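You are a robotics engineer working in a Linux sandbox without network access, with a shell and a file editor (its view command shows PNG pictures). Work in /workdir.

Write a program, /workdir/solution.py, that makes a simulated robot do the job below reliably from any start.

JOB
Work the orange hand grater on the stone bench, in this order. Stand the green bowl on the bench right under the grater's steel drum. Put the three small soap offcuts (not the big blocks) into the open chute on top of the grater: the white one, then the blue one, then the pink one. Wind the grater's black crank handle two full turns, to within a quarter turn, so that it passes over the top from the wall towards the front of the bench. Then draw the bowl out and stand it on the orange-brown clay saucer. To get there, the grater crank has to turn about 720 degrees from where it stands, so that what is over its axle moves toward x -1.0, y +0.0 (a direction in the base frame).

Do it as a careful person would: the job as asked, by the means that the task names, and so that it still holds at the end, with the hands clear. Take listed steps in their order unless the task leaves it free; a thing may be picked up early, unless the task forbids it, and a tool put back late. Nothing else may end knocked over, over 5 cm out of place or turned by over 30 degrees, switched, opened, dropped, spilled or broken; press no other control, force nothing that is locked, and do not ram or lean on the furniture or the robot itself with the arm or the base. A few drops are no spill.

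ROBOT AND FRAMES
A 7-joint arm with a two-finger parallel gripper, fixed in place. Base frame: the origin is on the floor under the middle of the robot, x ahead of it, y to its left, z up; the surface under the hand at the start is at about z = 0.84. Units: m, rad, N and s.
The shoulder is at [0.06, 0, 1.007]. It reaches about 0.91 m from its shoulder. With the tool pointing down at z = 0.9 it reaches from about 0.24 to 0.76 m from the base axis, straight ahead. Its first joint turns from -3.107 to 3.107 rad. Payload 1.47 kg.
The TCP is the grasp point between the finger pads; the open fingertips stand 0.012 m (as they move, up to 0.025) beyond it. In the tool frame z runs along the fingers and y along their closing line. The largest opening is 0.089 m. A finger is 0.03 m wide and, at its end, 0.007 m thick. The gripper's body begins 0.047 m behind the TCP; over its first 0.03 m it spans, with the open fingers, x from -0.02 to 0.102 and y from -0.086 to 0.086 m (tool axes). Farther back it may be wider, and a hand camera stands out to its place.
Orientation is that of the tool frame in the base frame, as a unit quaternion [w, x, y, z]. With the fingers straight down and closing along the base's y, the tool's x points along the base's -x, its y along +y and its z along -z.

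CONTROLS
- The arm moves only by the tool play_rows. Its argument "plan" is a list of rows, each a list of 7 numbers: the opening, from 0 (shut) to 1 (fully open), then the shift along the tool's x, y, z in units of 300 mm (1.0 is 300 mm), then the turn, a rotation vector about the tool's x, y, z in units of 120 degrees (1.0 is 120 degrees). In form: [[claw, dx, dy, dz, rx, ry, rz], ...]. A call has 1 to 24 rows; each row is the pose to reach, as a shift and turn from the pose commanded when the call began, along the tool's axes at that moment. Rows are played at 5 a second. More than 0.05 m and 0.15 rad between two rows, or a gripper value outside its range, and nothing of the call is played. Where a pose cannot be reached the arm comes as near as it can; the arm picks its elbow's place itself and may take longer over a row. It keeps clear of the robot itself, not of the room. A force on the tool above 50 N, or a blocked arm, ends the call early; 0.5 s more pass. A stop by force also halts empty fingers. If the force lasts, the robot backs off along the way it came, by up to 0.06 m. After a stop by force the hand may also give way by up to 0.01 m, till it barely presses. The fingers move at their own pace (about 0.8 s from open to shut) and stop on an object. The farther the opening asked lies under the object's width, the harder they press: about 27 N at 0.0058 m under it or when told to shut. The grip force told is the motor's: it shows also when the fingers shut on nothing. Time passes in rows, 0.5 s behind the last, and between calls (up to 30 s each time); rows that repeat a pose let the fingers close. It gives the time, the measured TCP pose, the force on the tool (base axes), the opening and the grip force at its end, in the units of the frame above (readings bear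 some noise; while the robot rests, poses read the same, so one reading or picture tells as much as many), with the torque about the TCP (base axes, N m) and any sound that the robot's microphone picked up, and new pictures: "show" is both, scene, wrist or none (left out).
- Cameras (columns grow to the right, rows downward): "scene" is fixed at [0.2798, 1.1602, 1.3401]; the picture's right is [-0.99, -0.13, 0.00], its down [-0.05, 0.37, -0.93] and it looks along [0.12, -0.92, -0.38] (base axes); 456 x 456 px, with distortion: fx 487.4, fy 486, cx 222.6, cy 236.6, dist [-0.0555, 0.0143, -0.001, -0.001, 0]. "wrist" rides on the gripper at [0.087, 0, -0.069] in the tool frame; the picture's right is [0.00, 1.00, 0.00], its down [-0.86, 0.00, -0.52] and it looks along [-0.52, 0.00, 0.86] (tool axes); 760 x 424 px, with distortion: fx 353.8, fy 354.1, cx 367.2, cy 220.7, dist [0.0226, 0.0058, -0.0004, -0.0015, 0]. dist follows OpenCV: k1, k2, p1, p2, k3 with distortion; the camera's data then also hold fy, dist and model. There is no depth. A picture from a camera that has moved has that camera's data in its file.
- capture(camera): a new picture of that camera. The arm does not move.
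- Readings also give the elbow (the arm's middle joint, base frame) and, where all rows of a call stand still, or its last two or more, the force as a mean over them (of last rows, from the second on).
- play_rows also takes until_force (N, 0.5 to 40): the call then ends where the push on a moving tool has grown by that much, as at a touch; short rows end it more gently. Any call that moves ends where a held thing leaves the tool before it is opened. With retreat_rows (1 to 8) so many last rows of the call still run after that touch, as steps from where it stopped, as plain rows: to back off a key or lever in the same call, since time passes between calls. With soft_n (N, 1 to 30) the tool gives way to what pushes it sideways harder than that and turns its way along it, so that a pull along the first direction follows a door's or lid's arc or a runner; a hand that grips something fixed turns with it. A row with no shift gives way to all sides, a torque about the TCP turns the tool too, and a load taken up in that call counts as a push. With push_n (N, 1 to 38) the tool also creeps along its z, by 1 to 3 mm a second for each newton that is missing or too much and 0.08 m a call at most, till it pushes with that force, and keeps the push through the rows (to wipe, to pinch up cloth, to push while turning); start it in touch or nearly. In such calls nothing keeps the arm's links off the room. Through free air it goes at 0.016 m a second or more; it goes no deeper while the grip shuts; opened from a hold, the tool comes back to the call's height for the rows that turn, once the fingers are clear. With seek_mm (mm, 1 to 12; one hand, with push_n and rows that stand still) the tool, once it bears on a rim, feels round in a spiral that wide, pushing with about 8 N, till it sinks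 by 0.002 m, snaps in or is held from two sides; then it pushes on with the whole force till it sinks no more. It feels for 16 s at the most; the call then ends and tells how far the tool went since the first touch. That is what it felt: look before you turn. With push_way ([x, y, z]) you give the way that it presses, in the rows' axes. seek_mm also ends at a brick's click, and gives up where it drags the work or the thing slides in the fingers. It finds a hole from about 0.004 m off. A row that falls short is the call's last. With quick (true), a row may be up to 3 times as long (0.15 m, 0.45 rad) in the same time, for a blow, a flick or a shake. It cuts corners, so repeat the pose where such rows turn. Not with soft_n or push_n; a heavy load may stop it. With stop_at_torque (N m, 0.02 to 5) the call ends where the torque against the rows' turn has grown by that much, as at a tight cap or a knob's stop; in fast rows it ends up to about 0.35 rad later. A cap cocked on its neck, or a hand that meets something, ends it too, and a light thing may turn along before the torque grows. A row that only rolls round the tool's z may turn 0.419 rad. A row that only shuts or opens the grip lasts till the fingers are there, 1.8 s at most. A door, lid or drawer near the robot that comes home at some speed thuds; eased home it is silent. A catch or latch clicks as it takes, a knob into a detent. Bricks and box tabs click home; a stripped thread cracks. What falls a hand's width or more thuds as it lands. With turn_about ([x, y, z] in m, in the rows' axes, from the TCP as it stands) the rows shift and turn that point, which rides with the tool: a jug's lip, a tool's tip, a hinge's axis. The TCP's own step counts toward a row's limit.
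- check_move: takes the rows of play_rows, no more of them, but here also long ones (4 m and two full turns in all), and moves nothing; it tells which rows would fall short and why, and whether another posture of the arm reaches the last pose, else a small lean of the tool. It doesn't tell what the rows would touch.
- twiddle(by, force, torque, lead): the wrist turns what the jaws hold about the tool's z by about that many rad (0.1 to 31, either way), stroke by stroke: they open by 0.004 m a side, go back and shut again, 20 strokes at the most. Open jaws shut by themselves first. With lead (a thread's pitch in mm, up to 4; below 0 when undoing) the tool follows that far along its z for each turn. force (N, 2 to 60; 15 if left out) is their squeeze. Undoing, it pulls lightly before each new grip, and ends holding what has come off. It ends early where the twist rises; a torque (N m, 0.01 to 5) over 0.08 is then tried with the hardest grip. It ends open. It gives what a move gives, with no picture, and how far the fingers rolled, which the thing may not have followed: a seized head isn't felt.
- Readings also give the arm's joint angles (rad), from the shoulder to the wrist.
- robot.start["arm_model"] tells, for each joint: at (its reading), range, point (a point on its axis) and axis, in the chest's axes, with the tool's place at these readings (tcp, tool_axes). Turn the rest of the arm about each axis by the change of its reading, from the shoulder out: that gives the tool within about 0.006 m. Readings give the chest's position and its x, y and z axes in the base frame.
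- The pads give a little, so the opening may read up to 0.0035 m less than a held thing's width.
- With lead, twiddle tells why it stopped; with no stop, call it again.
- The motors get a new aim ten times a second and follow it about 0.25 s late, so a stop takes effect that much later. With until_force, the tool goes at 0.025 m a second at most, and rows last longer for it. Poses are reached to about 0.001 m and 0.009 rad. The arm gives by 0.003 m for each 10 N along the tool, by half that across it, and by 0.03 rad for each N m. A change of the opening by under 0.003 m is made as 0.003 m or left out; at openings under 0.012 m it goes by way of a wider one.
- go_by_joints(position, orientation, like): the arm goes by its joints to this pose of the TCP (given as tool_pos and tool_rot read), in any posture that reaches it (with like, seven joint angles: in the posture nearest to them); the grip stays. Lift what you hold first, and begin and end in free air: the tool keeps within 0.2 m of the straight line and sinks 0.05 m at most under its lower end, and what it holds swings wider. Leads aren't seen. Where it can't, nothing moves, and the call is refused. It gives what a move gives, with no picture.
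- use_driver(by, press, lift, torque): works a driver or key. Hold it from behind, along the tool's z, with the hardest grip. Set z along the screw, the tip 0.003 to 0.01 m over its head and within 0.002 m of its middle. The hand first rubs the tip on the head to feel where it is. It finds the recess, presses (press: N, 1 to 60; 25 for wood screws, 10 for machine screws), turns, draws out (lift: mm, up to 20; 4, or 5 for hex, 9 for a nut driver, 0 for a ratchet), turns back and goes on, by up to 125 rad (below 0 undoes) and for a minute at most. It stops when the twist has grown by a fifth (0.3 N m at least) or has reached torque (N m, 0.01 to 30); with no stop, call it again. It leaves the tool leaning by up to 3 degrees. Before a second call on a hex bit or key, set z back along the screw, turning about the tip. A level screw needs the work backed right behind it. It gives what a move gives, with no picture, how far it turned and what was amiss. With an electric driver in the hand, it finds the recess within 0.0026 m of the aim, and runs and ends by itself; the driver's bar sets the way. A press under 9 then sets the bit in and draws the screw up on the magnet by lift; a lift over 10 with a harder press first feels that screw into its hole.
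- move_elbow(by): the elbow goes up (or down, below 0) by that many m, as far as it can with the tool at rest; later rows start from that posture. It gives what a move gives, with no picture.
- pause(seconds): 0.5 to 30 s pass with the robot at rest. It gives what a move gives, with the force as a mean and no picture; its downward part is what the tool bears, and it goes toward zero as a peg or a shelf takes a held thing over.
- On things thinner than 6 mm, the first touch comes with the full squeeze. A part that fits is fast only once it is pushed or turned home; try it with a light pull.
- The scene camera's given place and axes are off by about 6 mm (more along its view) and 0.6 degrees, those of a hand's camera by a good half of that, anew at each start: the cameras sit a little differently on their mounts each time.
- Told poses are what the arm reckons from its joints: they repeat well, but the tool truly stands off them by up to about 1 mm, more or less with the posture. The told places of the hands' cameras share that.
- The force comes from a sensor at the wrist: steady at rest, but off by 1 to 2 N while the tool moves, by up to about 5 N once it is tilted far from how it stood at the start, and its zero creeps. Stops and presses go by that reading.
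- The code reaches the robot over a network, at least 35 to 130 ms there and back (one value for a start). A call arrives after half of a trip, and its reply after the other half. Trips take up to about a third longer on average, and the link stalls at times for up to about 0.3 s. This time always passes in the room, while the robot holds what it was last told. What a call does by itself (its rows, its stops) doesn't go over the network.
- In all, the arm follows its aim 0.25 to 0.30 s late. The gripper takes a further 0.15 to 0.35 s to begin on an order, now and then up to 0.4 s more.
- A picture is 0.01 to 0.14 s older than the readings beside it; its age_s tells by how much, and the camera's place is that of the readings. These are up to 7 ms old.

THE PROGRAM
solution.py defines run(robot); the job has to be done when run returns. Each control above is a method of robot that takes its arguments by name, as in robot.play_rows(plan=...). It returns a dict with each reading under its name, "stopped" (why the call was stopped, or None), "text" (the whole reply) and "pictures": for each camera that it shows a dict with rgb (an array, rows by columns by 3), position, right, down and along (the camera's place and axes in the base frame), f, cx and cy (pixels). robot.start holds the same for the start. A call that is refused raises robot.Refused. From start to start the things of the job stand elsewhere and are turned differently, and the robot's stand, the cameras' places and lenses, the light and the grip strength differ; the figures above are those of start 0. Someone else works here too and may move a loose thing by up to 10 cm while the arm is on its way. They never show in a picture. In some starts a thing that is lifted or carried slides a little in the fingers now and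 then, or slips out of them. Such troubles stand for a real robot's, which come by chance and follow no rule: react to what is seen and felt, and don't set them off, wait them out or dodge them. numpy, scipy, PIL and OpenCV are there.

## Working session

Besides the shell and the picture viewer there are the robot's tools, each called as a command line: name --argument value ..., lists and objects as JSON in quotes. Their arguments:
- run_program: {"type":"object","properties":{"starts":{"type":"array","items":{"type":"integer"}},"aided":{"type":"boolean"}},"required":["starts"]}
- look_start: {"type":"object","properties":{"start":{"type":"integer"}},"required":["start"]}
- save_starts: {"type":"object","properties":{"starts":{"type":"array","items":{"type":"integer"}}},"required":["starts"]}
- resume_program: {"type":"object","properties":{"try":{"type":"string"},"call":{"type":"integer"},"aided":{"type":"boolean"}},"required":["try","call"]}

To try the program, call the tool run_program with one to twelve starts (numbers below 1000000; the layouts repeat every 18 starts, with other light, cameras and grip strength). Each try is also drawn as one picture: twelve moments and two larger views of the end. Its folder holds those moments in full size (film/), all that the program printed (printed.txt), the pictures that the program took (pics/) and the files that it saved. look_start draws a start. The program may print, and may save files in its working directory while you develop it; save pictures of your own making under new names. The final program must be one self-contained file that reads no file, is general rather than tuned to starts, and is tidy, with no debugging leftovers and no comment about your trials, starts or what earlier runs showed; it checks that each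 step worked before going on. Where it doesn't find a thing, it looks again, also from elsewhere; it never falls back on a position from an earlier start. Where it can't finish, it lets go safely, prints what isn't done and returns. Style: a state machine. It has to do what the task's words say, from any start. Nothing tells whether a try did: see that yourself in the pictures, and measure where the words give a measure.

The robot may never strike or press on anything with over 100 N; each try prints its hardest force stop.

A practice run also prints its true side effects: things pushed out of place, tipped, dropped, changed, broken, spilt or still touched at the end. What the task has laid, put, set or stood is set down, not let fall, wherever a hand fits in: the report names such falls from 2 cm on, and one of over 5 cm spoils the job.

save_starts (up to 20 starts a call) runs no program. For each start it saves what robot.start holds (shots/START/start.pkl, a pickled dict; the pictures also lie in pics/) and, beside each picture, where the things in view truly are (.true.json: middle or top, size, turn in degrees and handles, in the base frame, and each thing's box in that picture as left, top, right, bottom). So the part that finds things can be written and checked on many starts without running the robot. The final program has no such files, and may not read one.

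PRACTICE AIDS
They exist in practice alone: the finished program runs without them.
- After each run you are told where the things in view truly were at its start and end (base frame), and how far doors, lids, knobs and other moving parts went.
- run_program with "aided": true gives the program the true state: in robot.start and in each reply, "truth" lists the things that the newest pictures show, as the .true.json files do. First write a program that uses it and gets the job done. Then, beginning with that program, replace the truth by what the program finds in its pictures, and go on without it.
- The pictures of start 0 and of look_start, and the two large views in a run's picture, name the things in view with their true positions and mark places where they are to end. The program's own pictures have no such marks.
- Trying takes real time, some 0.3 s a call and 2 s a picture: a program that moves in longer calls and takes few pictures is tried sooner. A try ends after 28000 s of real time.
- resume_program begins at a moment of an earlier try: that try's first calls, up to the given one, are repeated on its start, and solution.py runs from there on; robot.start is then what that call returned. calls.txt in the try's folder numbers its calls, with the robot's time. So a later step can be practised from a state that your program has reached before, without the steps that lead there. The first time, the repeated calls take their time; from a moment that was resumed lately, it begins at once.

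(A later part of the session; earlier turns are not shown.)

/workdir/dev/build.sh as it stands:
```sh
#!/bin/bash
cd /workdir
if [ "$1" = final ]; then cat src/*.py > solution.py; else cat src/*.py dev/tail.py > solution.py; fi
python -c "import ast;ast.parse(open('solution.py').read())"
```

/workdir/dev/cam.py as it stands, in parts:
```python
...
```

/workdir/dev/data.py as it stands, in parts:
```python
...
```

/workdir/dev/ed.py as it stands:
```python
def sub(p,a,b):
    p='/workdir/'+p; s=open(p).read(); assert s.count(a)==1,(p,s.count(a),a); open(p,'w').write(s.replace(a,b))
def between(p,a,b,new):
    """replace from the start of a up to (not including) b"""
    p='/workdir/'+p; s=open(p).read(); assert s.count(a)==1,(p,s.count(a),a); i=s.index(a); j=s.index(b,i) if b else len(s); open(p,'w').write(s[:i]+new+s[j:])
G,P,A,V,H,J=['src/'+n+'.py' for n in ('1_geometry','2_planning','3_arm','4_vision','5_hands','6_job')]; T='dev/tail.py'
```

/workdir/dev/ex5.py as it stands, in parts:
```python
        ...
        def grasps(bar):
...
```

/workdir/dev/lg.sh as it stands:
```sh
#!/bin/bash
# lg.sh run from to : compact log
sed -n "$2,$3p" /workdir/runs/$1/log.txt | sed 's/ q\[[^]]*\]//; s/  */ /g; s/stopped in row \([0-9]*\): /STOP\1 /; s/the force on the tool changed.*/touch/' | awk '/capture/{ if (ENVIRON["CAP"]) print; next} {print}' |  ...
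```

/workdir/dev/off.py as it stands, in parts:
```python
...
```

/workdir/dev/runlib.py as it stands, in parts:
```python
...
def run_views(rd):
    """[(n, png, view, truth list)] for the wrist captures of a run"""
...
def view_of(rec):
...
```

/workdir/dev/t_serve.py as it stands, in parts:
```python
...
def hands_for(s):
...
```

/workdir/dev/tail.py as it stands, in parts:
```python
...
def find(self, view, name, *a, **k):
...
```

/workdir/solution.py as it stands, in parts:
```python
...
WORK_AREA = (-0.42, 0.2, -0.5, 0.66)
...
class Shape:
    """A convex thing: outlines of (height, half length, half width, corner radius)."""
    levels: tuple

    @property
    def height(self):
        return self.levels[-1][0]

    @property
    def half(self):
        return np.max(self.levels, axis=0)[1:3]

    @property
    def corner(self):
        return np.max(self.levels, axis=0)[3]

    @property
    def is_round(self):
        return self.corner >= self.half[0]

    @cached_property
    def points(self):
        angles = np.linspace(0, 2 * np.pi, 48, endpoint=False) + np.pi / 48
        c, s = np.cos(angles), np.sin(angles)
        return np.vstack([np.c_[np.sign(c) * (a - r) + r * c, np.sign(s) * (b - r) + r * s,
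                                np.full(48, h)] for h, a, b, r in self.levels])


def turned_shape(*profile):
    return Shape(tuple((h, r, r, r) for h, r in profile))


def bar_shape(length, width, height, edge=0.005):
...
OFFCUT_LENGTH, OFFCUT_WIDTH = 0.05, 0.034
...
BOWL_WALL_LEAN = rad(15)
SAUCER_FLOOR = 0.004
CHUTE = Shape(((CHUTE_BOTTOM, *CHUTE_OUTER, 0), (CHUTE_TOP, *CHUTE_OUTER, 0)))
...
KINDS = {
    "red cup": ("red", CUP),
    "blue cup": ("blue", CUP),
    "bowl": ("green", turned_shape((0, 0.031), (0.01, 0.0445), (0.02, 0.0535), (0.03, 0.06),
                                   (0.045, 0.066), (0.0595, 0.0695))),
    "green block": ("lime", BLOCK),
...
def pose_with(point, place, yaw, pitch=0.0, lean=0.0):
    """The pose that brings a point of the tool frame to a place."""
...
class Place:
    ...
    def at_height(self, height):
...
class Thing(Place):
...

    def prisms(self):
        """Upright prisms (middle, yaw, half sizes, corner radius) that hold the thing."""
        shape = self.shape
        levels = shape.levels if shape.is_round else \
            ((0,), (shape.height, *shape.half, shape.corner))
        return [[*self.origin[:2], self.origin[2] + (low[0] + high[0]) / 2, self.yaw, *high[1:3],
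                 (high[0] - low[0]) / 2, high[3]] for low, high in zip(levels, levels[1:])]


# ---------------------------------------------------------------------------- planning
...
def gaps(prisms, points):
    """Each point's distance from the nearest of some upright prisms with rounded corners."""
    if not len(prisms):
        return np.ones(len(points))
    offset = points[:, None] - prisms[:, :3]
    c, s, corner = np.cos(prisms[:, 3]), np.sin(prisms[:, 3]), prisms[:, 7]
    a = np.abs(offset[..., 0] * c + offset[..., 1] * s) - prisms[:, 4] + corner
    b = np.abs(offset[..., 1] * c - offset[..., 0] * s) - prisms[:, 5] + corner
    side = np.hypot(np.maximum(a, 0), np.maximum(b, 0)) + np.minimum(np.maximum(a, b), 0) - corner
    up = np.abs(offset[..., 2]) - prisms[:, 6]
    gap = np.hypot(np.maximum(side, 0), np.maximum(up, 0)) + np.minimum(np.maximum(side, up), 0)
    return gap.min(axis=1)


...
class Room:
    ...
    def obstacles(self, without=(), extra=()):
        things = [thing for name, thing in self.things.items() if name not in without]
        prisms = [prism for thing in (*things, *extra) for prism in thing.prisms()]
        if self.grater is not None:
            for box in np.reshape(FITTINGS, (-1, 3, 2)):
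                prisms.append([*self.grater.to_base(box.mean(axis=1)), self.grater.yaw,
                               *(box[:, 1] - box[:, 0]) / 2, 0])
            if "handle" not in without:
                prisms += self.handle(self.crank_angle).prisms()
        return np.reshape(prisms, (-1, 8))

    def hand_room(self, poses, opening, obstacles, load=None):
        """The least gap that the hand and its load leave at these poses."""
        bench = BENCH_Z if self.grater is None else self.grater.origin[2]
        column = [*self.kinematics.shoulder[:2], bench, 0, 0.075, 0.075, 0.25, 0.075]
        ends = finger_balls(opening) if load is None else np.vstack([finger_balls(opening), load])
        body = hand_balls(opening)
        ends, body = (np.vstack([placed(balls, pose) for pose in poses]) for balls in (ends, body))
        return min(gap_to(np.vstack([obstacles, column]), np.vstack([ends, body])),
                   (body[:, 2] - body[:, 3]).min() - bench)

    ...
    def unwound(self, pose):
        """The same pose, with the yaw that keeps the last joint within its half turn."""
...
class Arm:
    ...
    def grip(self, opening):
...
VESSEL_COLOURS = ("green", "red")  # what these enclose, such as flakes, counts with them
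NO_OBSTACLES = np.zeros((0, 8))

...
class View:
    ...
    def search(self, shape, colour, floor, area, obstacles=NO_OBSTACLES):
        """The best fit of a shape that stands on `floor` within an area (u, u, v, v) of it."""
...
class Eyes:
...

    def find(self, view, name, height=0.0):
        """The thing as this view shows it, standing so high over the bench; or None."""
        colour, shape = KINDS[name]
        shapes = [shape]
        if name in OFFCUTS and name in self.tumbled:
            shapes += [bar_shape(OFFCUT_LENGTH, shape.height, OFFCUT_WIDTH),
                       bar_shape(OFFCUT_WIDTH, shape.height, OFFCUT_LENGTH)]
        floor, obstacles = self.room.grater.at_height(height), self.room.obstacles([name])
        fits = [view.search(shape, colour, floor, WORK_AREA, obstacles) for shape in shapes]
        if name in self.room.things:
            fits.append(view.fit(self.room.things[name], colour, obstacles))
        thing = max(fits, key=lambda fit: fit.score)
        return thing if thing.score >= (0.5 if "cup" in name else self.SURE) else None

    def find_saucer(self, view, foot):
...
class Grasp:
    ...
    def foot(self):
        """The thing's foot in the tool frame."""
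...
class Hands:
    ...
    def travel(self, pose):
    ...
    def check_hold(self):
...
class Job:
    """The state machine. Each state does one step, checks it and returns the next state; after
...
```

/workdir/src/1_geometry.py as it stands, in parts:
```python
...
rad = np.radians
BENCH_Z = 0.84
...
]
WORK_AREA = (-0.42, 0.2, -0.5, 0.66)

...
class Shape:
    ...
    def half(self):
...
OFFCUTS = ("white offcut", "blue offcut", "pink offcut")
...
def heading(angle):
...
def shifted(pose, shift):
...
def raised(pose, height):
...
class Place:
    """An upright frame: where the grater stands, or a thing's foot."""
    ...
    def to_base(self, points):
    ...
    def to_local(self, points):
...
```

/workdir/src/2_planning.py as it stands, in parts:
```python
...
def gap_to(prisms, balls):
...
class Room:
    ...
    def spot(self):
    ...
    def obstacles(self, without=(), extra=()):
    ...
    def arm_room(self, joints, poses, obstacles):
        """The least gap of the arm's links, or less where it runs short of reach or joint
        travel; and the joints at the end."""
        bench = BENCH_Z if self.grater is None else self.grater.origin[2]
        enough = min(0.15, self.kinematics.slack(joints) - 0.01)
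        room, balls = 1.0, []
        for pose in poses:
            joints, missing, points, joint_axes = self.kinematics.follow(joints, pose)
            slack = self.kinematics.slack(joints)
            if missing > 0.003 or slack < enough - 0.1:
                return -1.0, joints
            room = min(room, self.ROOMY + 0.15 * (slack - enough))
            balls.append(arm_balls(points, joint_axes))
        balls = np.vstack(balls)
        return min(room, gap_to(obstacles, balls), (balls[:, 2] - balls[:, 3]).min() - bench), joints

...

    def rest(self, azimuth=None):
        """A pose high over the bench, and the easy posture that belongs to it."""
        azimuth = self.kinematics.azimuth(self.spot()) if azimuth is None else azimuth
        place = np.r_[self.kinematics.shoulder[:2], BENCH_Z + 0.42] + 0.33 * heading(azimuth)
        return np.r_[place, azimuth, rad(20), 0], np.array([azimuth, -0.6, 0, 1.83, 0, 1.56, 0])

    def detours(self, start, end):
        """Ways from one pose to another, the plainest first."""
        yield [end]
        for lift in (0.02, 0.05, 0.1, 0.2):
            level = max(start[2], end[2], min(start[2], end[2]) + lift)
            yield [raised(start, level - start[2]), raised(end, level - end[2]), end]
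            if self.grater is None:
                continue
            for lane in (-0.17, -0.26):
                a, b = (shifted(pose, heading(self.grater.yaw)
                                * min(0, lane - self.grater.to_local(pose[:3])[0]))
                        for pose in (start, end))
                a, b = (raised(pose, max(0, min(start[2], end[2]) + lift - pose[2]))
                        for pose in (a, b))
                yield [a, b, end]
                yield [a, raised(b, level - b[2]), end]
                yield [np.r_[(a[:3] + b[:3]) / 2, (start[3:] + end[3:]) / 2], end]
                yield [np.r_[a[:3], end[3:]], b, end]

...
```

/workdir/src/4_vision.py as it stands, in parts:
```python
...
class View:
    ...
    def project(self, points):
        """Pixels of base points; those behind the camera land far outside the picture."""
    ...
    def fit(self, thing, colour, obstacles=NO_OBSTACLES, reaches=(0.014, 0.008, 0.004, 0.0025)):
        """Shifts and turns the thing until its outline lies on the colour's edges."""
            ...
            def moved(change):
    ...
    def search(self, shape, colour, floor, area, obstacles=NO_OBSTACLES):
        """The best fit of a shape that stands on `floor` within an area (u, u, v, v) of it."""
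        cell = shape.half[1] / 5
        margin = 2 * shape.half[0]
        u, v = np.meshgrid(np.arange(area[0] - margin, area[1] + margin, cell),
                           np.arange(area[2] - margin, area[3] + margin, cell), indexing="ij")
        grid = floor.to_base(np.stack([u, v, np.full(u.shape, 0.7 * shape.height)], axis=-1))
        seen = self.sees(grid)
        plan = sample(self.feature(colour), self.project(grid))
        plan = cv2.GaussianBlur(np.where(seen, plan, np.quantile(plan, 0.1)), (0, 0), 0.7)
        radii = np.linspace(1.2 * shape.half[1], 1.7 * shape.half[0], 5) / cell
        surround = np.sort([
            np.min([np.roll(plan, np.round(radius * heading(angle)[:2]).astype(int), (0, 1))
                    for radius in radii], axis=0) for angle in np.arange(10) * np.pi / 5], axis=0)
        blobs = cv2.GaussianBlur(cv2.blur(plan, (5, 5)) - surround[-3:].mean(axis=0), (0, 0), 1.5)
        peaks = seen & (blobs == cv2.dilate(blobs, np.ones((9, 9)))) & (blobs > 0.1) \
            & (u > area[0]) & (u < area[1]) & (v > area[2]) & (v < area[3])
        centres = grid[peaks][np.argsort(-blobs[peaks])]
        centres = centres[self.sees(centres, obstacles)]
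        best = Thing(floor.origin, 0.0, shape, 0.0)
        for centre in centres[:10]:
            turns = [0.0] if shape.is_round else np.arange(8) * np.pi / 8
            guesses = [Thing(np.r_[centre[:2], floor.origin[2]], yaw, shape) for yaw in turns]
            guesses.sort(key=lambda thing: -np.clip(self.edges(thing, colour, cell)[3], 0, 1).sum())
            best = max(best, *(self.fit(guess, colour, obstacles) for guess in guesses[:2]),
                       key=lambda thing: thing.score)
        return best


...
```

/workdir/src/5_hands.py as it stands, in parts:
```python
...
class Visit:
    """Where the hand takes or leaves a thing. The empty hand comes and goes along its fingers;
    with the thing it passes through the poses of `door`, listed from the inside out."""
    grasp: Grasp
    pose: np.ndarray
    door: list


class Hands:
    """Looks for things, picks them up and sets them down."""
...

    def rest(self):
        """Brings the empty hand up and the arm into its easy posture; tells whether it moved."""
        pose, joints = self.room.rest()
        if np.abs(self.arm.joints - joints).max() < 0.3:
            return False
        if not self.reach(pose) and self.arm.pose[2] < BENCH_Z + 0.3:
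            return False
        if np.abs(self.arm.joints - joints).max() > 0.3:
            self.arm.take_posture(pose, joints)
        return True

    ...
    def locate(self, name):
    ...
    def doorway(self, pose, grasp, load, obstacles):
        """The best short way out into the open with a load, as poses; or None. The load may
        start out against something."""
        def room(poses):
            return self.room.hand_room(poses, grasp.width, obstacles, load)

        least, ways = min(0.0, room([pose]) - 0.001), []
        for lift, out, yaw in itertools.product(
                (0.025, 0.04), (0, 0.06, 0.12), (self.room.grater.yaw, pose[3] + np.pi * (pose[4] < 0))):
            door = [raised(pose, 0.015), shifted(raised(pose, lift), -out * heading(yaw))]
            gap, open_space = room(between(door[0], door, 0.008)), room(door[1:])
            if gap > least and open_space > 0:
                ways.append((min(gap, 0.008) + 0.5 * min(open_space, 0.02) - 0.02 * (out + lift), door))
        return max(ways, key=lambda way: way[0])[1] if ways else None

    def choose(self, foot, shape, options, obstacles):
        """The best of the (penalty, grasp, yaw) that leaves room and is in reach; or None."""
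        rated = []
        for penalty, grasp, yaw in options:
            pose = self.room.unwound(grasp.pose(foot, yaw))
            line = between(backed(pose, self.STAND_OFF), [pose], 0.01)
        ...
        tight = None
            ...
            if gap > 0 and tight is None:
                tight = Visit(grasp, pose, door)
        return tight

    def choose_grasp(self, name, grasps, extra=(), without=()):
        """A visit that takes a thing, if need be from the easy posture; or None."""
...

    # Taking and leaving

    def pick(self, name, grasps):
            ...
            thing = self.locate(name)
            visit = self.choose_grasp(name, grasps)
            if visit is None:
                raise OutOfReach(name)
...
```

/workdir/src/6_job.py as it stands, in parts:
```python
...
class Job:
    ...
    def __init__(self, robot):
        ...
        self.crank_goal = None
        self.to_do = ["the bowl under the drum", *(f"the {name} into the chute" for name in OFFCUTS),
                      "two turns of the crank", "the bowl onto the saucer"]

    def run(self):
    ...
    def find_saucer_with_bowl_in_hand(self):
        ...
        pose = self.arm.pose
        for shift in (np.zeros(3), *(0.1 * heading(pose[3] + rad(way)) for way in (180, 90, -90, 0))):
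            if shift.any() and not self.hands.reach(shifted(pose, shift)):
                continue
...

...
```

```bash
cd /workdir && cat > dev/t_edge.py <<'E'
exec(open('/workdir/dev/runlib.py').read())
from PIL import Image
ims=[]
for rd,n in (('runs/020_start58',94),('runs/020_start61',None)):
    L=open(rd+'/log.txt').read().split('\n')
    g=[l for l in L if 'graterat' in l][0].split()[1:]; G=Place(np.array(g[:3],float),float(g[3]))
    recs=run_views(rd); r=[r for r in recs if (r[0]==n if n else r[5]=='survey')][0]
    v=view_of(r); im=np.array(Image.open(r[1]).convert('RGB'))
    for u,c in ((-0.34,(255,0,0)),(-0.36,(0,255,0)),(-0.38,(0,0,255)),(-0.40,(255,255,0))):
        for p in v.project(G.to_base([(u,x,0) for x in np.arange(-0.6,0.7,0.02)])): cv2.circle(im,tuple(p.round().astype(int)),1,c,-1)
    ims.append(im)
Image.fromarray(np.vstack(ims)).save('/tmp/edge.png')
E
python dev/t_edge.py
```

```text
(no output)
```

View /tmp/edge.png

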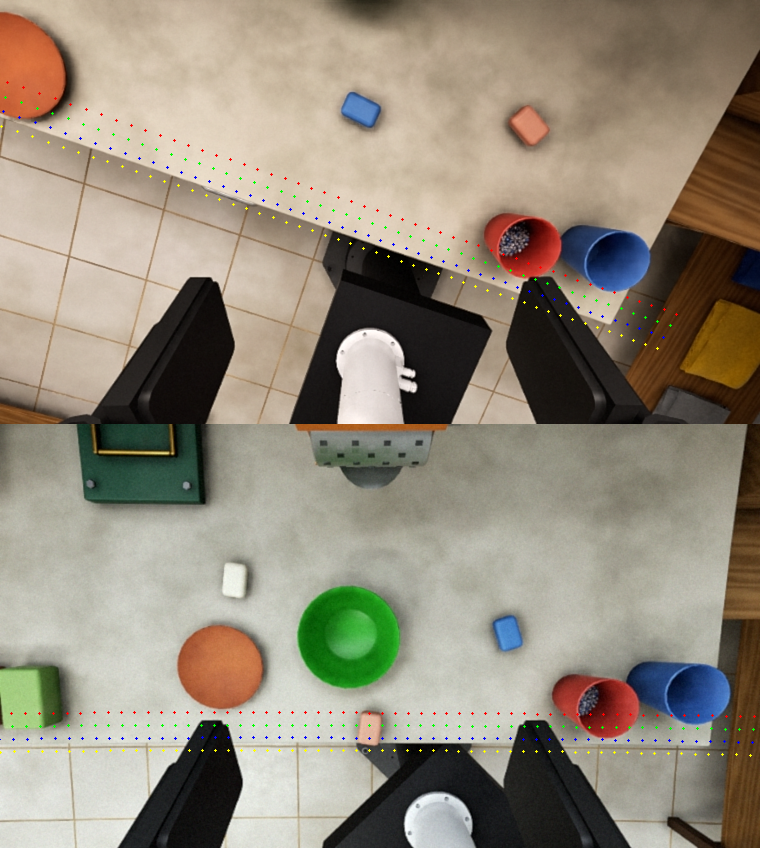

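```bash
cd /workdir && cat > /tmp/e4.py <<'E'
exec(open('/workdir/dev/ed.py').read())
sub(G,'WORK_AREA = (-0.42, 0.2, -0.5, 0.66)','WORK_AREA = (-0.39, 0.2, -0.49, 0.66)')
between(V,'        peaks = seen & (blobs ==','        centres = grid[peaks]','''        peaks = seen & (blobs == cv2.dilate(blobs, np.ones((9, 9)))) & (blobs > 0.1) & within(u, v)
''')
sub(V,'''        cell = shape.half[1] / 5
''','''        def within(u, v, *_):
            return (u > area[0]) & (u < area[1]) & (v > area[2]) & (v < area[3])

        cell = shape.half[1] / 5
''')
sub(V,'''            best = max(best, *(self.fit(guess, colour, obstacles) for guess in guesses[:2]),
                       key=lambda thing: thing.score)
''','''            for guess in guesses[:2]:
                thing = self.fit(guess, colour, obstacles)
                if thing.score > best.score and within(*floor.to_local(thing.origin)):
                    best = thing
''')
between(P,'    def rest(self, azimuth=None):','    def detours','''    def rest(self, azimuth=None, swivel=0):
        """A pose high over the bench and an easy posture for it, with the elbow upright or
        swivelled to a side (1 or -1)."""
        azimuth = self.kinematics.azimuth(self.spot()) if azimuth is None else azimuth
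        place = np.r_[self.kinematics.shoulder[:2], BENCH_Z + 0.42] + 0.33 * heading(azimuth)
        joints = np.array([azimuth, -0.6, 0, 1.83, 0, 1.56, 0])
        return np.r_[place, azimuth, rad(20), 0], \\
            joints + swivel * np.array([0.55, 0, -0.27, 0, -0.26, 0, 0.24])

''')
sub(H,'''    def rest(self):
        """Brings the empty hand up and the arm into its easy posture; tells whether it moved."""
        pose, joints = self.room.rest()''','''    def rest(self, swivel=0):
        """Brings the empty hand up and the arm into an easy posture; tells whether it moved."""
        pose, joints = self.room.rest(swivel=swivel)''')
sub(H,'''    door: list

''','''    door: list
    tight: bool = False

''')
sub(H,'tight = Visit(grasp, pose, door)','tight = Visit(grasp, pose, door, tight=True)')
between(H,'    def choose_grasp(','    # Taking and leaving','''    def choose_grasp(self, name, grasps, extra=(), without=(), swivels=(0,)):
        """A visit that takes a thing, if need be starting from another posture; or None."""
        thing = self.locate(name)
        case = thing.origin, thing.shape, list(grasps(thing)), \\
            self.room.obstacles([name, *without], extra)
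        visit = self.choose(*case)
        for swivel in swivels:
            if (visit is None or visit.tight) and self.rest(swivel):
                visit = self.choose(*case)
        return visit

''')
sub(H,'visit = self.choose_grasp(name, grasps)\n','visit = self.choose_grasp(name, grasps, swivels=(0, 1, -1, 0))\n')
sub(P,'''        return min(room, gap_to(obstacles, balls), (balls[:, 2] - balls[:, 3]).min() - bench), joints''',
'''        over_bench = (balls[:, 2] - balls[:, 3]).min() - bench
        return min(room, gap_to(obstacles, balls), over_bench), joints''')
between(H,'        for lift, out, yaw in itertools.product(','        return max(ways, key=lambda way: way[0])','''        yaws = self.room.grater.yaw, pose[3] + np.pi * (pose[4] < 0)
        for lift, out, yaw in itertools.product((0.025, 0.04), (0, 0.06, 0.12), yaws):
            door = [raised(pose, 0.015), shifted(raised(pose, lift), -out * heading(yaw))]
            gap, open_space = room(between(door[0], door, 0.008)), room(door[1:])
            if gap > least and open_space > 0:
                merit = min(gap, 0.008) + 0.5 * min(open_space, 0.02) - 0.02 * (out + lift)
                ways.append((merit, door))
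''')
sub(J,'''        self.to_do = ["the bowl under the drum", *(f"the {name} into the chute" for name in OFFCUTS),
                      "two turns of the crank", "the bowl onto the saucer"]''','''        self.to_do = ["the bowl under the drum",
                      *(f"the {name} into the chute" for name in OFFCUTS),
                      "two turns of the crank", "the bowl onto the saucer"]''')
sub(J,'''        for shift in (np.zeros(3), *(0.1 * heading(pose[3] + rad(way)) for way in (180, 90, -90, 0))):
''','''        aside = [0.1 * heading(pose[3] + rad(way)) for way in (180, 90, -90, 0)]
        for shift in (np.zeros(3), *aside):
''')
E
python /tmp/e4.py; dev/build.sh; awk 'length>100 {print FILENAME": "FNR": "length}' src/*.py; dev/lg.sh 020_start58 330 700 | grep -v "see \(bowl\|saucer\)\| n2 " | grep -B3 -A3 "STOP[0-9]* the held\|push_to_wall\|  v " | cut -c1-140 | head -90
```

```text
#145 t273 n3 [ -0.164 0.115 0.053 -30. 0. -0. ] w0.0340 F[ 0.2 0.1 -0.6] 
== drop_in_chute 0.017
== travel
#146 t280 n20 [-0.018 0.129 0.326 -0. 30. 0. ] w0.0000 F[ 0.1 -0.2 -0.5] STOP20 the held thing left the tool; the commanded pose is 
!! travel Trouble('STOP20 the held thing left the tool; the commanded pose is now the measured one')
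!! drop_in_chute Trouble('STOP20 the held thing left the tool; the commanded pose is now the measured one')
!! feed Trouble('STOP20 the held thing left the tool; the commanded pose is now the measured one')
== get_clear
#149 t286 n16 [-0.057 0.129 0.395 -0. 30. 0. ] w0.0576 F[ 0.1 -0.2 -0.5] 12.0 
== feed
--
== look_in_chute white offcut
#209 t404 n1 [-0.038 0.001 0.334 0. 31. -0. ] w0.0400 F[ 0.3 0. -0.3] 
 v 0.01457723577235779
== push_to_wall 1 0.00757723577235779
#213 t412 n18 [ 0.002 0.035 0.27 0. 20. 0. ] w0.0888 F[ 0.1 -0.2 -0.2] 3.0 
#214 t417 n23 [ 0.002 0.064 0.268 0. 20. 0. ] w0.0888 F[-0.8 -0.1 0. ] 3.0 STOP22 touch
#215 t418 n1 [ 0.002 0.061 0.269 0. 20. 0. ] w0.0888 F[ 0.1 0. -0.3] 
--
== look_in_chute blue offcut
#233 t456 n1 [-0.038 0.001 0.335 -0. 31. -0. ] w0.0400 F[ 0.3 0. -0.2] 
 v -0.01640909090909087
== push_to_wall -1 0.00940909090909087
#237 t462 n16 [ 0.002 -0.039 0.273 -0. 20. -0. ] w0.0884 F[ 0.1 -0.2 0. ] 3.0 
#238 t467 n21 [ 0.002 -0.063 0.272 -0. 20. -0. ] w0.0884 F[1.3 0.2 0. ] 3.0 STOP20 touch
#239 t468 n1 [ 0.002 -0.061 0.272 -0. 20. -0. ] w0.0884 F[ 0.2 -0.2 -0.1] 
--
#249 t486 n3 [-0.158 -0.271 0.056 63. -0. 0. ] w0.0340 F[ 0.2 -0.1 -0.4] 
== drop_in_chute 0.0
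== travel
#250 t488 n24 [-0.159 -0.271 0.19 63. -0. 0. ] w0.0000 F[ 0.2 -0.3 -0.4] STOP6 the held thing left the tool; the commanded pose is 
!! travel Trouble('STOP6 the held thing left the tool; the commanded pose is now the measured one')
!! drop_in_chute Trouble('STOP6 the held thing left the tool; the commanded pose is now the measured one')
!! feed Trouble('STOP6 the held thing left the tool; the commanded pose is now the measured one')
== get_clear
#253 t495 n17 [-0.159 -0.271 0.27 63. -0. 0. ] w0.0572 F[ 0. -0.3 0. ] 12.0 
== feed
```

```bash
cd /workdir && cat > dev/t_land.py <<'E'
exec(open('/workdir/dev/t_serve.py').read().split("if __name__")[0])
rng=np.random.default_rng(0); tot=Counter()
for s in range(18):
    h=hands_for(s); R=h.room; G=R.grater; c=Counter()
    sau=G.to_local(R.things['saucer'].origin)[:2]
    for n,v in zip(OFFCUTS,(0.017,-0.017,0)):
        a=G.to_local(R.things[n].origin)[:2]
        if a[0]>-0.13 and abs(a[1])<0.15 or a[0]>-0.11 and abs(a[1])>0.2: a=np.array([-0.19,a[1]])
        gate=np.array([0,np.copysign(0.13,a[1])]); ab=np.array([0,v])
        for t in rng.uniform(0,10,600):
            p=a if t<1.5 else a+(gate-a)*(t-1.5)/6 if t<7.5 else gate+(ab-gate)*min(1,(t-7.5)/2)
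            hgt=min(1,max(0.1,(t-1)/6))
            if t>7.5 and abs(p[1])<0.045: c['chute']+=1; continue
            p=p+rng.normal(0,0.02*hgt,2)
            k='bowl' if np.hypot(p[0]+0.03,p[1])<0.068 else 'saucer' if np.linalg.norm(p-sau)<0.065 else 'off' if p[0]<-0.39 else 'bench'
            c[k]+=1
    print(s,{k:round(x/18,1) for k,x in c.items()}); tot+=c
print({k:round(x/18/18,1) for k,x in tot.items()})
E
python dev/t_land.py; grep -h "held thing left" runs/01[3-9]*/log.txt runs/02*/log.txt | grep "^#" | sed 's/ F\[.*q\[[^]]*\]//' | cut -c1-110
```

```text
0 {'bench': 87.6, 'chute': 9.6, 'bowl': 2.8}
1 {'bench': 86.4, 'chute': 10.7, 'bowl': 2.8}
2 {'bench': 86.6, 'chute': 10.2, 'bowl': 3.2}
3 {'bench': 87.5, 'chute': 9.4, 'bowl': 3.1}
4 {'bench': 87.1, 'chute': 10.1, 'bowl': 2.8}
5 {'bench': 87.3, 'chute': 9.4, 'bowl': 3.3}
6 {'bench': 86.4, 'chute': 10.3, 'bowl': 3.3}
7 {'bench': 87.3, 'bowl': 3.7, 'chute': 9.0}
8 {'bench': 86.8, 'bowl': 2.6, 'chute': 10.6}
9 {'bench': 86.9, 'chute': 10.6, 'bowl': 2.4}
10 {'bench': 83.7, 'chute': 13.3, 'bowl': 3.0}
11 {'bench': 86.3, 'chute': 11.4, 'bowl': 2.3}
12 {'bench': 85.8, 'bowl': 2.4, 'chute': 11.8}
13 {'bench': 85.7, 'chute': 11.7, 'bowl': 2.6}
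14 {'bench': 85.7, 'chute': 11.0, 'bowl': 3.3}
15 {'bench': 86.8, 'chute': 10.9, 'bowl': 2.3}
16 {'bench': 87.4, 'chute': 9.8, 'bowl': 2.8}
17 {'bench': 85.8, 'chute': 11.7, 'bowl': 2.6}
{'bench': 86.5, 'chute': 10.6, 'bowl': 2.9}
#102 t217 n20 [ -0.095  -0.128   0.255 -15.     15.      0.   ] w0.0000  stopped in row 15: the held thing lef
#71 t156 n24 [-0.216 -0.046  0.142 84.     0.    -0.   ] w0.0000  stopped in row 4: the held thing left the to
#143 t329 n19 [-0.088 -0.156  0.25  24.    14.     0.   ] w0.0000  stopped in row 14: the held thing left the 
#163 t364 n14 [-0.008 -0.131  0.335 -0.    20.     0.   ] w0.0000  stopped in row 14: the held thing left the 
#129 t285 n24 [ -0.163  -0.244   0.148 -51.     -0.      0.   ] w0.0233  stopped in row 4: the held thing left
#149 t323 n24 [ -0.163  -0.247   0.159 -59.      0.      0.   ] w0.0004  stopped in row 5: the held thing left
#168 t355 n3 [ -0.16   -0.253   0.059 -37.     -0.      0.   ] w0.0000  stopped in row 3: the held thing left 
#188 t390 n24 [ -0.16   -0.251   0.188 -36.     -1.      0.   ] w0.0000  stopped in row 6: the held thing left
#32 t65 n13 [ -0.106   0.      0.08   90.      0.    -22.   ] w0.0000 6.0 stopped in row 13: the held thing le
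#68 t144 n3 [ -0.171   0.141   0.054 -50.     12.      0.   ] w0.0000  stopped in row 3: the held thing left t
#131 t279 n21 [-0.288 -0.029  0.109 57.     4.     0.   ] w0.0000  stopped in row 5: the held thing left the t
#82 t158 n22 [-0.052  0.13   0.328 -0.    30.    -0.   ] w0.0000  stopped in row 21: the held thing left the t
#126 t241 n3 [ -0.164   0.116   0.053 -29.     -0.     -0.   ] w0.0000  stopped in row 3: the held thing left 
#146 t280 n20 [-0.018  0.129  0.326 -0.    30.     0.   ] w0.0000  stopped in row 20: the held thing left the 
#250 t488 n24 [-0.159 -0.271  0.19  63.    -0.     0.   ] w0.0000  stopped in row 6: the held thing left the t
```

```bash
cd /workdir && grep -n "prisms\|, 8)\|column = \[" src/*.py && cat > /tmp/e5.py <<'E'
exec(open('/workdir/dev/ed.py').read())
sub(G,'''    """A convex thing: outlines of (height, half length, half width, corner radius)."""
    levels: tuple
''','''    """A thing with a convex outside: outlines of (height, half length, half width, corner
    radius), and the thickness of its wall if it is hollow."""
    levels: tuple
    wall: float = np.inf
''')
sub(G,'''def turned_shape(*profile):
    return Shape(tuple((h, r, r, r) for h, r in profile))''','''def turned_shape(*profile, wall=np.inf):
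    return Shape(tuple((h, r, r, r) for h, r in profile), wall)''')
sub(G,'(0.045, 0.066), (0.0595, 0.0695))),','(0.045, 0.066), (0.0595, 0.0695), wall=0.002)),')
sub(G,'SAUCER_FLOOR = 0.004','BOWL_FLOOR = SAUCER_FLOOR = 0.004')
between(G,'    def prisms(self):',None,'''    def prisms(self):
        """Upright prisms (middle, yaw, half sizes, corner radius, wall) that hold the thing."""
        shape = self.shape
        levels = shape.levels if shape.is_round else \\
            ((0, 0), (shape.height, *shape.half, shape.corner))
        return [[*self.origin[:2], self.origin[2] + (low[0] + high[0]) / 2, self.yaw, *high[1:3],
                 (high[0] - low[0]) / 2, high[3], high[1] - low[1] + shape.wall]
                for low, high in zip(levels, levels[1:])]
''')
sub(P,'''    up = np.abs(offset[..., 2]) - prisms[:, 6]
''','''    side = np.maximum(side, -side - prisms[:, 8])
    up = np.abs(offset[..., 2]) - prisms[:, 6]
''')
sub(P,'*(box[:, 1] - box[:, 0]) / 2, 0])','*(box[:, 1] - box[:, 0]) / 2, 0, np.inf])')
sub(P,'np.reshape(prisms, (-1, 8))','np.reshape(prisms, (-1, 9))')
sub(P,'0.075, 0.075, 0.25, 0.075]','0.075, 0.075, 0.25, 0.075, np.inf]')
sub(V,'np.zeros((0, 8))','np.zeros((0, 9))')
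between(V,'    def find(self, view, name, height=0.0):','        if name in self.room.things:\n            fits.append','''    def find(self, view, name, height=0.0):
        """The thing as this view shows it, standing so high over the bench; or None. An offcut
        that has fallen may lie on any face, and in the bowl."""
        colour, shape = KINDS[name]
        shapes, places = [shape], [(self.room.grater.at_height(height), WORK_AREA)]
        if name in OFFCUTS and name in self.tumbled:
            shapes += [bar_shape(OFFCUT_LENGTH, shape.height, OFFCUT_WIDTH),
                       bar_shape(OFFCUT_WIDTH, shape.height, OFFCUT_LENGTH)]
            if bowl := self.room.things.get("bowl"):
                places.append((bowl.at_height(BOWL_FLOOR), (-0.03, 0.03, -0.03, 0.03)))
        obstacles = self.room.obstacles([name])
        fits = [view.search(shape, colour, floor, area, obstacles)
                for shape in shapes for floor, area in places]
''')
E
python /tmp/e5.py; cat > dev/drop_hook.py <<'E'

# ---- test hook: let an offcut fall over the bowl, to practise the recovery
_drop = Job.drop_in_chute
_dropped = set()
def drop_in_chute(self, v):
    h = self.hands
    if h.name not in _dropped:
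        _dropped.add(h.name); k = len(_dropped)
        g = self.room.grater
        pose = self.room.unwound(pose_with(h.grasp.foot(), g.to_base(((-0.078, -0.08, -0.076)[k-1], (0.0, 0.02, -0.015)[k-1], 0.29)), g.yaw + (1.57, 1.4, 1.7)[k-1], 0.2))
        h.travel(pose); self.arm.grip(0.06); self.arm.grip(0.0); h.check_hold()
    return _drop(self, v)
Job.drop_in_chute = drop_in_chute
E
cat src/*.py dev/tail.py dev/drop_hook.py > solution.py; python dev/t_cover.py | cut -c1-120 | tail -9
```

```text
src/1_geometry.py:205:    def prisms(self):
src/1_geometry.py:206:        """Upright prisms (middle, yaw, half sizes, corner radius) that hold the thing."""
src/2_planning.py:101:def gaps(prisms, points):
src/2_planning.py:102:    """Each point's distance from the nearest of some upright prisms with rounded corners."""
src/2_planning.py:103:    if not len(prisms):
src/2_planning.py:105:    offset = points[:, None] - prisms[:, :3]
src/2_planning.py:106:    c, s, corner = np.cos(prisms[:, 3]), np.sin(prisms[:, 3]), prisms[:, 7]
src/2_planning.py:107:    a = np.abs(offset[..., 0] * c + offset[..., 1] * s) - prisms[:, 4] + corner
src/2_planning.py:108:    b = np.abs(offset[..., 1] * c - offset[..., 0] * s) - prisms[:, 5] + corner
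src/2_planning.py:110:    up = np.abs(offset[..., 2]) - prisms[:, 6]
src/2_planning.py:115:def gap_to(prisms, balls):
src/2_planning.py:116:    return (gaps(prisms, balls[:, :3]) - balls[:, 3]).min()
src/2_planning.py:159:        prisms = [prism for thing in (*things, *extra) for prism in thing.prisms()]
src/2_planning.py:162:                prisms.append([*self.grater.to_base(box.mean(axis=1)), self.grater.yaw,
src/2_planning.py:165:                prisms += self.handle(self.crank_angle).prisms()
src/2_planning.py:166:        return np.reshape(prisms, (-1, 8))
src/2_planning.py:171:        column = [*self.kinematics.shoulder[:2], bench, 0, 0.075, 0.075, 0.25, 0.075]
src/4_vision.py:19:NO_OBSTACLES = np.zeros((0, 8))
src/5_hands.py:151:                  (-0.17, -0.27, 0, 0.46, -10, 8), (-0.02, 0, 0, 0.36, 0, 32),
src/6_job.py:62:                 for sight in ((0.38, 0, 38), (0.27, 50, 22), (0.23, 0, 8), (0.27, -40, 25))]
9 whit direct -37 | blue direct -67 | pink STAGE [0.021 0.052] [-58.  65.] 0.5s
10 whit STAGE [-0.095 -0.01 ] [92. 40.] 0.6s | blue direct -48 | pink direct 107
11 whit direct 39 | blue direct -57 | pink STAGE [-0.039 -0.285] [-130.  -35.] 0.6s
12 whit direct 88 | blue direct 123 | pink STAGE [-0.109 -0.012] [128. -20.] 0.6s
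13 whit STAGE [-0.09  -0.049] [-112.  -20.] 0.6s | blue direct -3 | pink direct -52
14 whit direct 37 | blue direct 50 | pink direct -7
15 whit STAGE [-0.186  0.289] [45. 12.] 0.4s | blue direct -9 | pink STAGE [-0.046 -0.392] [-137.  -20.] 0.6s
16 whit direct 4 | blue direct 9 | pink direct 73
17 whit STAGE [0.046 0.214] [87.  0.] 1.0s | blue direct -40 | pink direct -6
```

run_program --starts '[50,89]' --aided true

```text
start 50: the program ran to its end; ended at 826 s after 414 calls; force stops 0; side effects: scrap1 was dropped, not set down; picture: runs/021_start50/film.png
truly, at the start (base frame, m): grating bowl middle [0.354, 0.231, 0.87], turned -121.0 degrees; grater bowl spot top [0.646, 0.17, 0.84], turned 90.0 degrees; soap offcut middle [0.518, 0.294, 0.848], turned -143.0 degrees; grater chute top [0.676, 0.17, 1.089], turned 90.0 degrees; soap offcut middle [0.451, 0.0, 0.849], turned -130.0 degrees; soap offcut middle [0.482, 0.102, 0.851], turned 173.0 degrees; grater crank middle [0.68, 0.162, 1.04], turned to -0.0 degrees (shut 0.0, open 360.0); drip dish middle [0.404, 0.554, 0.847], turned -36.0 degrees
truly, at the end (base frame, m): grating bowl middle [0.645, 0.171, 0.87], turned -119.0 degrees; soap offcut middle [0.451, 0.0, 0.849], turned -130.0 degrees; soap offcut middle [0.482, 0.102, 0.851], turned 173.0 degrees; grater crank middle [0.68, 0.162, 1.04], turned to -0.0 degrees (shut 0.0, open 360.0); drip dish middle [0.404, 0.554, 0.847], turned -36.0 degrees
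truly, parts that move: grater crank turns from 0 (shut) to 360 (open) degrees: -0 at the start, -0 to -0 on the way, -0 at the end; doser gate lever turns from 0 (shut) to 60 (open) degrees: -0 at the start, -0 to -0 on the way, -0 at the end; doser lever turns from 0 (shut) to 46 (open) degrees: -0 at the start, -0 to -0 on the way, -0 at the end; soap press lever turns from 0 (shut) to 82 (open) degrees: -0 at the start, -0 to -0 on the way, -0 at the end; melter valve turns from 0 (shut) to 90 (open) degrees: 0 at the start, 0 to 0 on the way, 0 at the end; right soap bench drawer slides from 0 (shut) to 321 (open) mm: 0 at the start, 0 to 0 on the way, 0 at the end
feed: the white offcut slipped out of the fingers
make_room: the hand doesn't fit round the white offcut
make_room: the hand doesn't fit round the white offcut
make_room: the hand doesn't fit round the bowl
make_room: the hand doesn't fit round the bowl
make_room: the hand doesn't fit round the bowl
make_room: the hand doesn't fit round the bowl
make_room: the hand doesn't fit round the bowl
make_room: the hand doesn't fit round the bowl
make_room: the hand doesn't fit round the bowl
make_room: the hand doesn't fit round the bowl
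make_room: the hand doesn't fit round the bowl
make_room: the hand doesn't fit round the bowl
make_room: the hand doesn't fit round the bowl
make_room: the hand doesn't fit round the bowl
make_room: the hand doesn't fit round the bowl
make_room: the hand doesn't fit round the bowl
make_room: the hand doesn't fit round the bowl
make_room: the hand doesn't fit round the bowl
Not done: the white offcut into the chute; the blue offcut into the chute; the pink offcut into the chute; two turns of the crank; the bowl onto the saucer

start 89: the program ran to its end; ended at 872 s after 299 calls; force stops 0; side effects: none; picture: runs/021_start89/film.png
truly, at the start (base frame, m): grating bowl middle [0.264, -0.115, 0.87], turned -41.0 degrees; grater bowl spot top [0.506, -0.266, 0.84], turned 45.0 degrees; soap offcut middle [0.711, -0.168, 0.848], turned 114.0 degrees; grater chute top [0.527, -0.287, 1.089], turned 45.0 degrees; soap offcut middle [0.167, -0.347, 0.849], turned -103.0 degrees; soap offcut middle [0.161, -0.441, 0.851], turned -51.0 degrees; grater crank middle [0.525, -0.296, 1.04], turned to -0.0 degrees (shut 0.0, open 360.0); drip dish middle [0.473, 0.029, 0.847], turned 29.0 degrees; doser gate lever middle [0.314, -0.476, 1.092], turned to -0.0 degrees (shut 0.0, open 60.0); doser lever middle [0.29, -0.618, 1.203], turned to -0.0 degrees (shut 0.0, open 46.0); powder pot middle [0.089, -0.287, 0.88], turned 45.0 degrees; powder cup middle [0.025, -0.379, 0.88], turned 45.0 degrees
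truly, at the end (base frame, m): grating bowl middle [0.307, -0.266, 0.87], turned 23.0 degrees; grater bowl spot top [0.506, -0.266, 0.84], turned 45.0 degrees; soap offcut middle [0.3, -0.266, 0.852], turned -178.0 degrees; soap offcut middle [0.167, -0.347, 0.849], turned -103.0 degrees; soap offcut middle [0.161, -0.441, 0.851], turned -51.0 degrees; grater crank middle [0.525, -0.296, 1.04], turned to -0.0 degrees (shut 0.0, open 360.0); drip dish middle [0.473, 0.029, 0.847], turned 29.0 degrees
truly, parts that move: grater crank turns from 0 (shut) to 360 (open) degrees: -0 at the start, -0 to -0 on the way, -0 at the end; doser gate lever turns from 0 (shut) to 60 (open) degrees: -0 at the start, -0 to -0 on the way, -0 at the end; doser lever turns from 0 (shut) to 46 (open) degrees: -0 at the start, -0 to -0 on the way, -0 at the end; soap press lever turns from 0 (shut) to 82 (open) degrees: -0 at the start, -0 to -0 on the way, -0 at the end; melter valve turns from 0 (shut) to 90 (open) degrees: 0 at the start, 0 to 0 on the way, 0 at the end; right soap bench drawer slides from 0 (shut) to 321 (open) mm: 0 at the start, 0 to 0 on the way, 0 at the end
feed: the white offcut slipped out of the fingers
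make_room: the hand doesn't fit round the white offcut
make_room: the hand doesn't fit round the bowl
place_bowl: the hand doesn't fit round the bowl
place_bowl: the hand doesn't fit round the bowl
place_bowl: the hand doesn't fit round the bowl
place_bowl: the hand doesn't fit round the bowl
place_bowl: the hand doesn't fit round the bowl
place_bowl: the hand doesn't fit round the bowl
place_bowl: the hand doesn't fit round the bowl
place_bowl: the hand doesn't fit round the bowl
place_bowl: the hand doesn't fit round the bowl
place_bowl: the hand doesn't fit round the bowl
place_bowl: the hand doesn't fit round the bowl
place_bowl: the hand doesn't fit round the bowl
place_bowl: the hand doesn't fit round the bowl
place_bowl: the hand doesn't fit round the bowl
place_bowl: the hand doesn't fit round the bowl
place_bowl: the hand doesn't fit round the bowl
place_bowl: the hand doesn't fit round the bowl
place_bowl: the hand doesn't fit round the bowl
place_bowl: the hand doesn't fit round the bowl
Not done: the white offcut into the chute; the blue offcut into the chute; the pink offcut into the chute; two turns of the crank; the bowl onto the saucer
```

```bash
cd /workdir && for r in 021_start50 021_start89; do n=$(grep -n "slipped" runs/$r/log.txt | head -1 | cut -d: -f1); CAP=1 W=200 dev/lg.sh $r $n $((n+120)) | grep -v "see \(saucer\|pink\|blue\)\| n[0-9]* \[\|== choose\|== rest\|go_by" | sed 's/ blue\[.*//' | head -64; echo; done;  dev/lg.sh 021_start89 40 85 | grep -v see | cut -c1-120
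```

```text
!! feed Trouble('the white offcut slipped out of the fingers')
== get_clear
== feed
== look_in_chute white offcut
#59 capture wrist bowl[-0.025 0.003 0.03 ]t0 white[-0.021 0.016 0.012]t180
#61 capture wrist bowl[-0.025 0.003 0.03 ]t0 white[-0.021 0.016 0.012]t180
#63 capture wrist bowl[-0.025 0.003 0.03 ]t0 white[-0.021 0.016 0.012]t180
 v None
== pick white offcut
#65 capture wrist bowl[-0.025 0.003 0.03 ]t0 white[-0.021 0.016 0.012]t180
== survey
#67 capture wrist bowl[-0.025 0.003 0.03 ]t0 white[-0.021 0.016 0.012]t180
 see bowl [-0.027 0.003 0. ] yaw 3 s0.69 h0.0595 err 2.2
 see white offcut [-0.031 0.016 0.004] yaw -78 s0.88 h0.05 err 10.0
!! pick OutOfReach("the hand doesn't fit round the white offcut")
== make_room
== shift_offcut white offcut
== pick white offcut
#75 capture wrist bowl[-0.025 0.003 0.03 ]t0 white[-0.021 0.016 0.012]t180
!! pick OutOfReach("the hand doesn't fit round the white offcut")
== pick_bowl
== pick bowl
#82 capture wrist bowl[-0.025 0.003 0.03 ]t0 white[-0.021 0.016 0.012]t180
 visit [ -0.102 0.02 0.064 75. 0. -19. ] open 0.027 door [-0.102 0.02 0.089] 0.3s
== travel
#85 capture wrist bowl[-0.025 0.003 0.03 ]t0 white[-0.021 0.016 0.012]t180
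 see bowl [-0.027 0.004 0. ] yaw -3 s0.99 h0.0595 err 2.0
 see white offcut [-0.018 0.013 0. ] yaw -15 s0.75 h0.016 err 4.4
== put_aside
 visit [ -0.281 0.139 0.062 75. 0. -19. ] open 0.027 door [-0.281 0.139 0.087] 0.1s
== travel
== set_down
!! shift_offcut OutOfReach("the hand doesn't fit round the white offcut")
!! make_room OutOfReach("the hand doesn't fit round the white offcut")
== get_clear
== make_room
== shift_offcut white offcut
== pick white offcut
#98 capture wrist bowl[-0.212 0.12 0.03 ]t0 white[-0.208 0.133 0.012]t180
 see bowl [-0.211 0.119 0. ] yaw -1 s1.00 h0.0595 err 1.1
 see white offcut [-0.209 0.13 0. ] yaw -7 s0.99 h0.034 err 3.3
 visit [-0.209 0.13 0.039 -7. 0. 0. ] open 0.028 door [-0.209 0.13 0.079] 0.7s
== travel

!! feed Trouble('the white offcut slipped out of the fingers')
== get_clear
== feed
== look_in_chute white offcut
#77 capture wrist bowl[-0.028 -0.003 0.03 ]t0 white[-0.032 -0.01 0.012]t180
#79 capture wrist bowl[-0.028 -0.003 0.03 ]t0 white[-0.032 -0.01 0.012]t180
#81 capture wrist bowl[-0.028 -0.003 0.03 ]t0 white[-0.032 -0.01 0.012]t180
 v None
== pick white offcut
#83 capture wrist bowl[-0.028 -0.003 0.03 ]t0 white[-0.032 -0.01 0.012]t180
 see white offcut [-0.036 -0.014 0. ] yaw 72 s0.94 h0.05 err 5.2
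!! pick OutOfReach("the hand doesn't fit round the white offcut")
== make_room
== shift_offcut white offcut
== pick white offcut
#90 capture wrist bowl[-0.028 -0.003 0.03 ]t0 white[-0.032 -0.01 0.012]t180
 see bowl [-0.028 -0.006 0. ] yaw 41 s0.71 h0.0595 err 2.5
 see white offcut [-0.036 -0.013 0. ] yaw 73 s0.96 h0.05 err 4.5
!! pick OutOfReach("the hand doesn't fit round the white offcut")
== pick_bowl
== pick bowl
#97 capture wrist bowl[-0.028 -0.003 0.03 ]t0 white[-0.032 -0.01 0.012]t180
 see bowl [-0.028 -0.006 0. ] yaw 45 s0.70 h0.0595 err 2.3
 see white offcut [-0.037 -0.013 0. ] yaw 74 s0.93 h0.05 err 5.1
 visit [ -0.104 0. 0.064 90. 0. -19. ] open 0.027 door [-0.104 0. 0.089] 0.3s
== travel
#100 capture wrist bowl[-0.028 -0.003 0.03 ]t0 white[-0.032 -0.01 0.012]t180
 see bowl [-0.029 -0.004 0. ] yaw 41 s0.99 h0.0595 err 1.6
 see white offcut [-0.03 -0.013 0. ] yaw 46 s0.86 h0.016 err 3.3
== put_aside
 visit [ -0.244 -0.14 0.062 90. 0. -19. ] open 0.027 door [-0.244 -0.14 0.087] 0.4s
== travel
== set_down
!! shift_offcut OutOfReach("the hand doesn't fit round the white offcut")
!! make_room OutOfReach("the hand doesn't fit round the white offcut")
== get_clear
== make_room
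== shift_offcut white offcut
== pick white offcut
#113 capture wrist bowl[-0.171 -0.14 0.03 ]t0 white[-0.176 -0.145 0.012]t180
 see bowl [-0.17 -0.141 0. ] yaw 46 s1.00 h0.0595 err 1.9
 see white offcut [-0.175 -0.148 0. ] yaw 47 s1.00 h0.016 err 3.1

#18 t32 n8 [-0.285 0.257 0.302 25. 43. 0. ] w0.0887 F[-2. 0. 1.4] 
#20 t37 n13 [ -0.255 -0.256 0.346 -10. 39. 0. ] w0.0887 F[-2.1 -0.2 1.6] 
== make_room
== choose
== rest 0
#22 t42 n6 [-0.215 -0.046 0.42 14. 20. 0. ] w0.0887 F[-0.6 -0.1 0.8] 
#23 go_by_joints {'position': [0.34313674968426633, -0.16968874657467348, 1.26], 'orientation': [0.046320936966478425, 0
== choose
== shift_offcut white offcut
== pick white offcut
== rest
== choose
 visit [ 0.044 0.216 0.025 87. 0. 0. ] open 0.08 door [-0.016 0.216 0.065] 1.1s
== rest 0
== rest 1
#25 t47 n1 [-0.214 -0.046 0.42 14. 20. 0. ] w0.0887 F[-1.1 -0.3 0.9] 
#26 go_by_joints {'position': [0.34313674968426633, -0.16968874657467348, 1.26], 'orientation': [0.046320936966478425, 0
== choose
 visit [ 0.044 0.216 0.025 87. 0. 0. ] open 0.08 door [-0.016 0.216 0.065] 0.5s
#27 t51 n2 [-0.214 -0.047 0.42 14. 20. 0. ] w0.0800 F[-1.1 -0.1 0.6] 
== travel
#28 t55 n20 [ 0.044 0.216 0.114 87. 0. 0. ] w0.0800 F[ 0.6 -0.3 0.7] 
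== choose
 visit [ 0.043 0.215 0.025 -100. 0. 0. ] open 0.08 door [-0.017 0.215 0.065] 0.5s
== travel
#30 t62 n24 [ -0.17 0.215 0.134 -42. -0. -0. ] w0.0800 F[-0.1 -0.1 0.1] 
#31 t66 n14 [ 0.042 0.215 0.117 -100. 0. 0. ] w0.0800 F[ 0.1 -0.4 0.1] 
#33 t68 n2 [ 0.043 0.213 0.069 -93. 0. -0. ] w0.0800 F[ 0.1 -0.4 0.1] 
#34 t72 n11 [ 0.045 0.213 0.024 -93. 0. -0. ] w0.0800 F[ 0. -0.5 0.1] 6.0 
#35 t74 n2 [ 0.045 0.213 0.025 -93. 0. -0. ] w0.0500 F[ 0. -0.6 0.2] 
```

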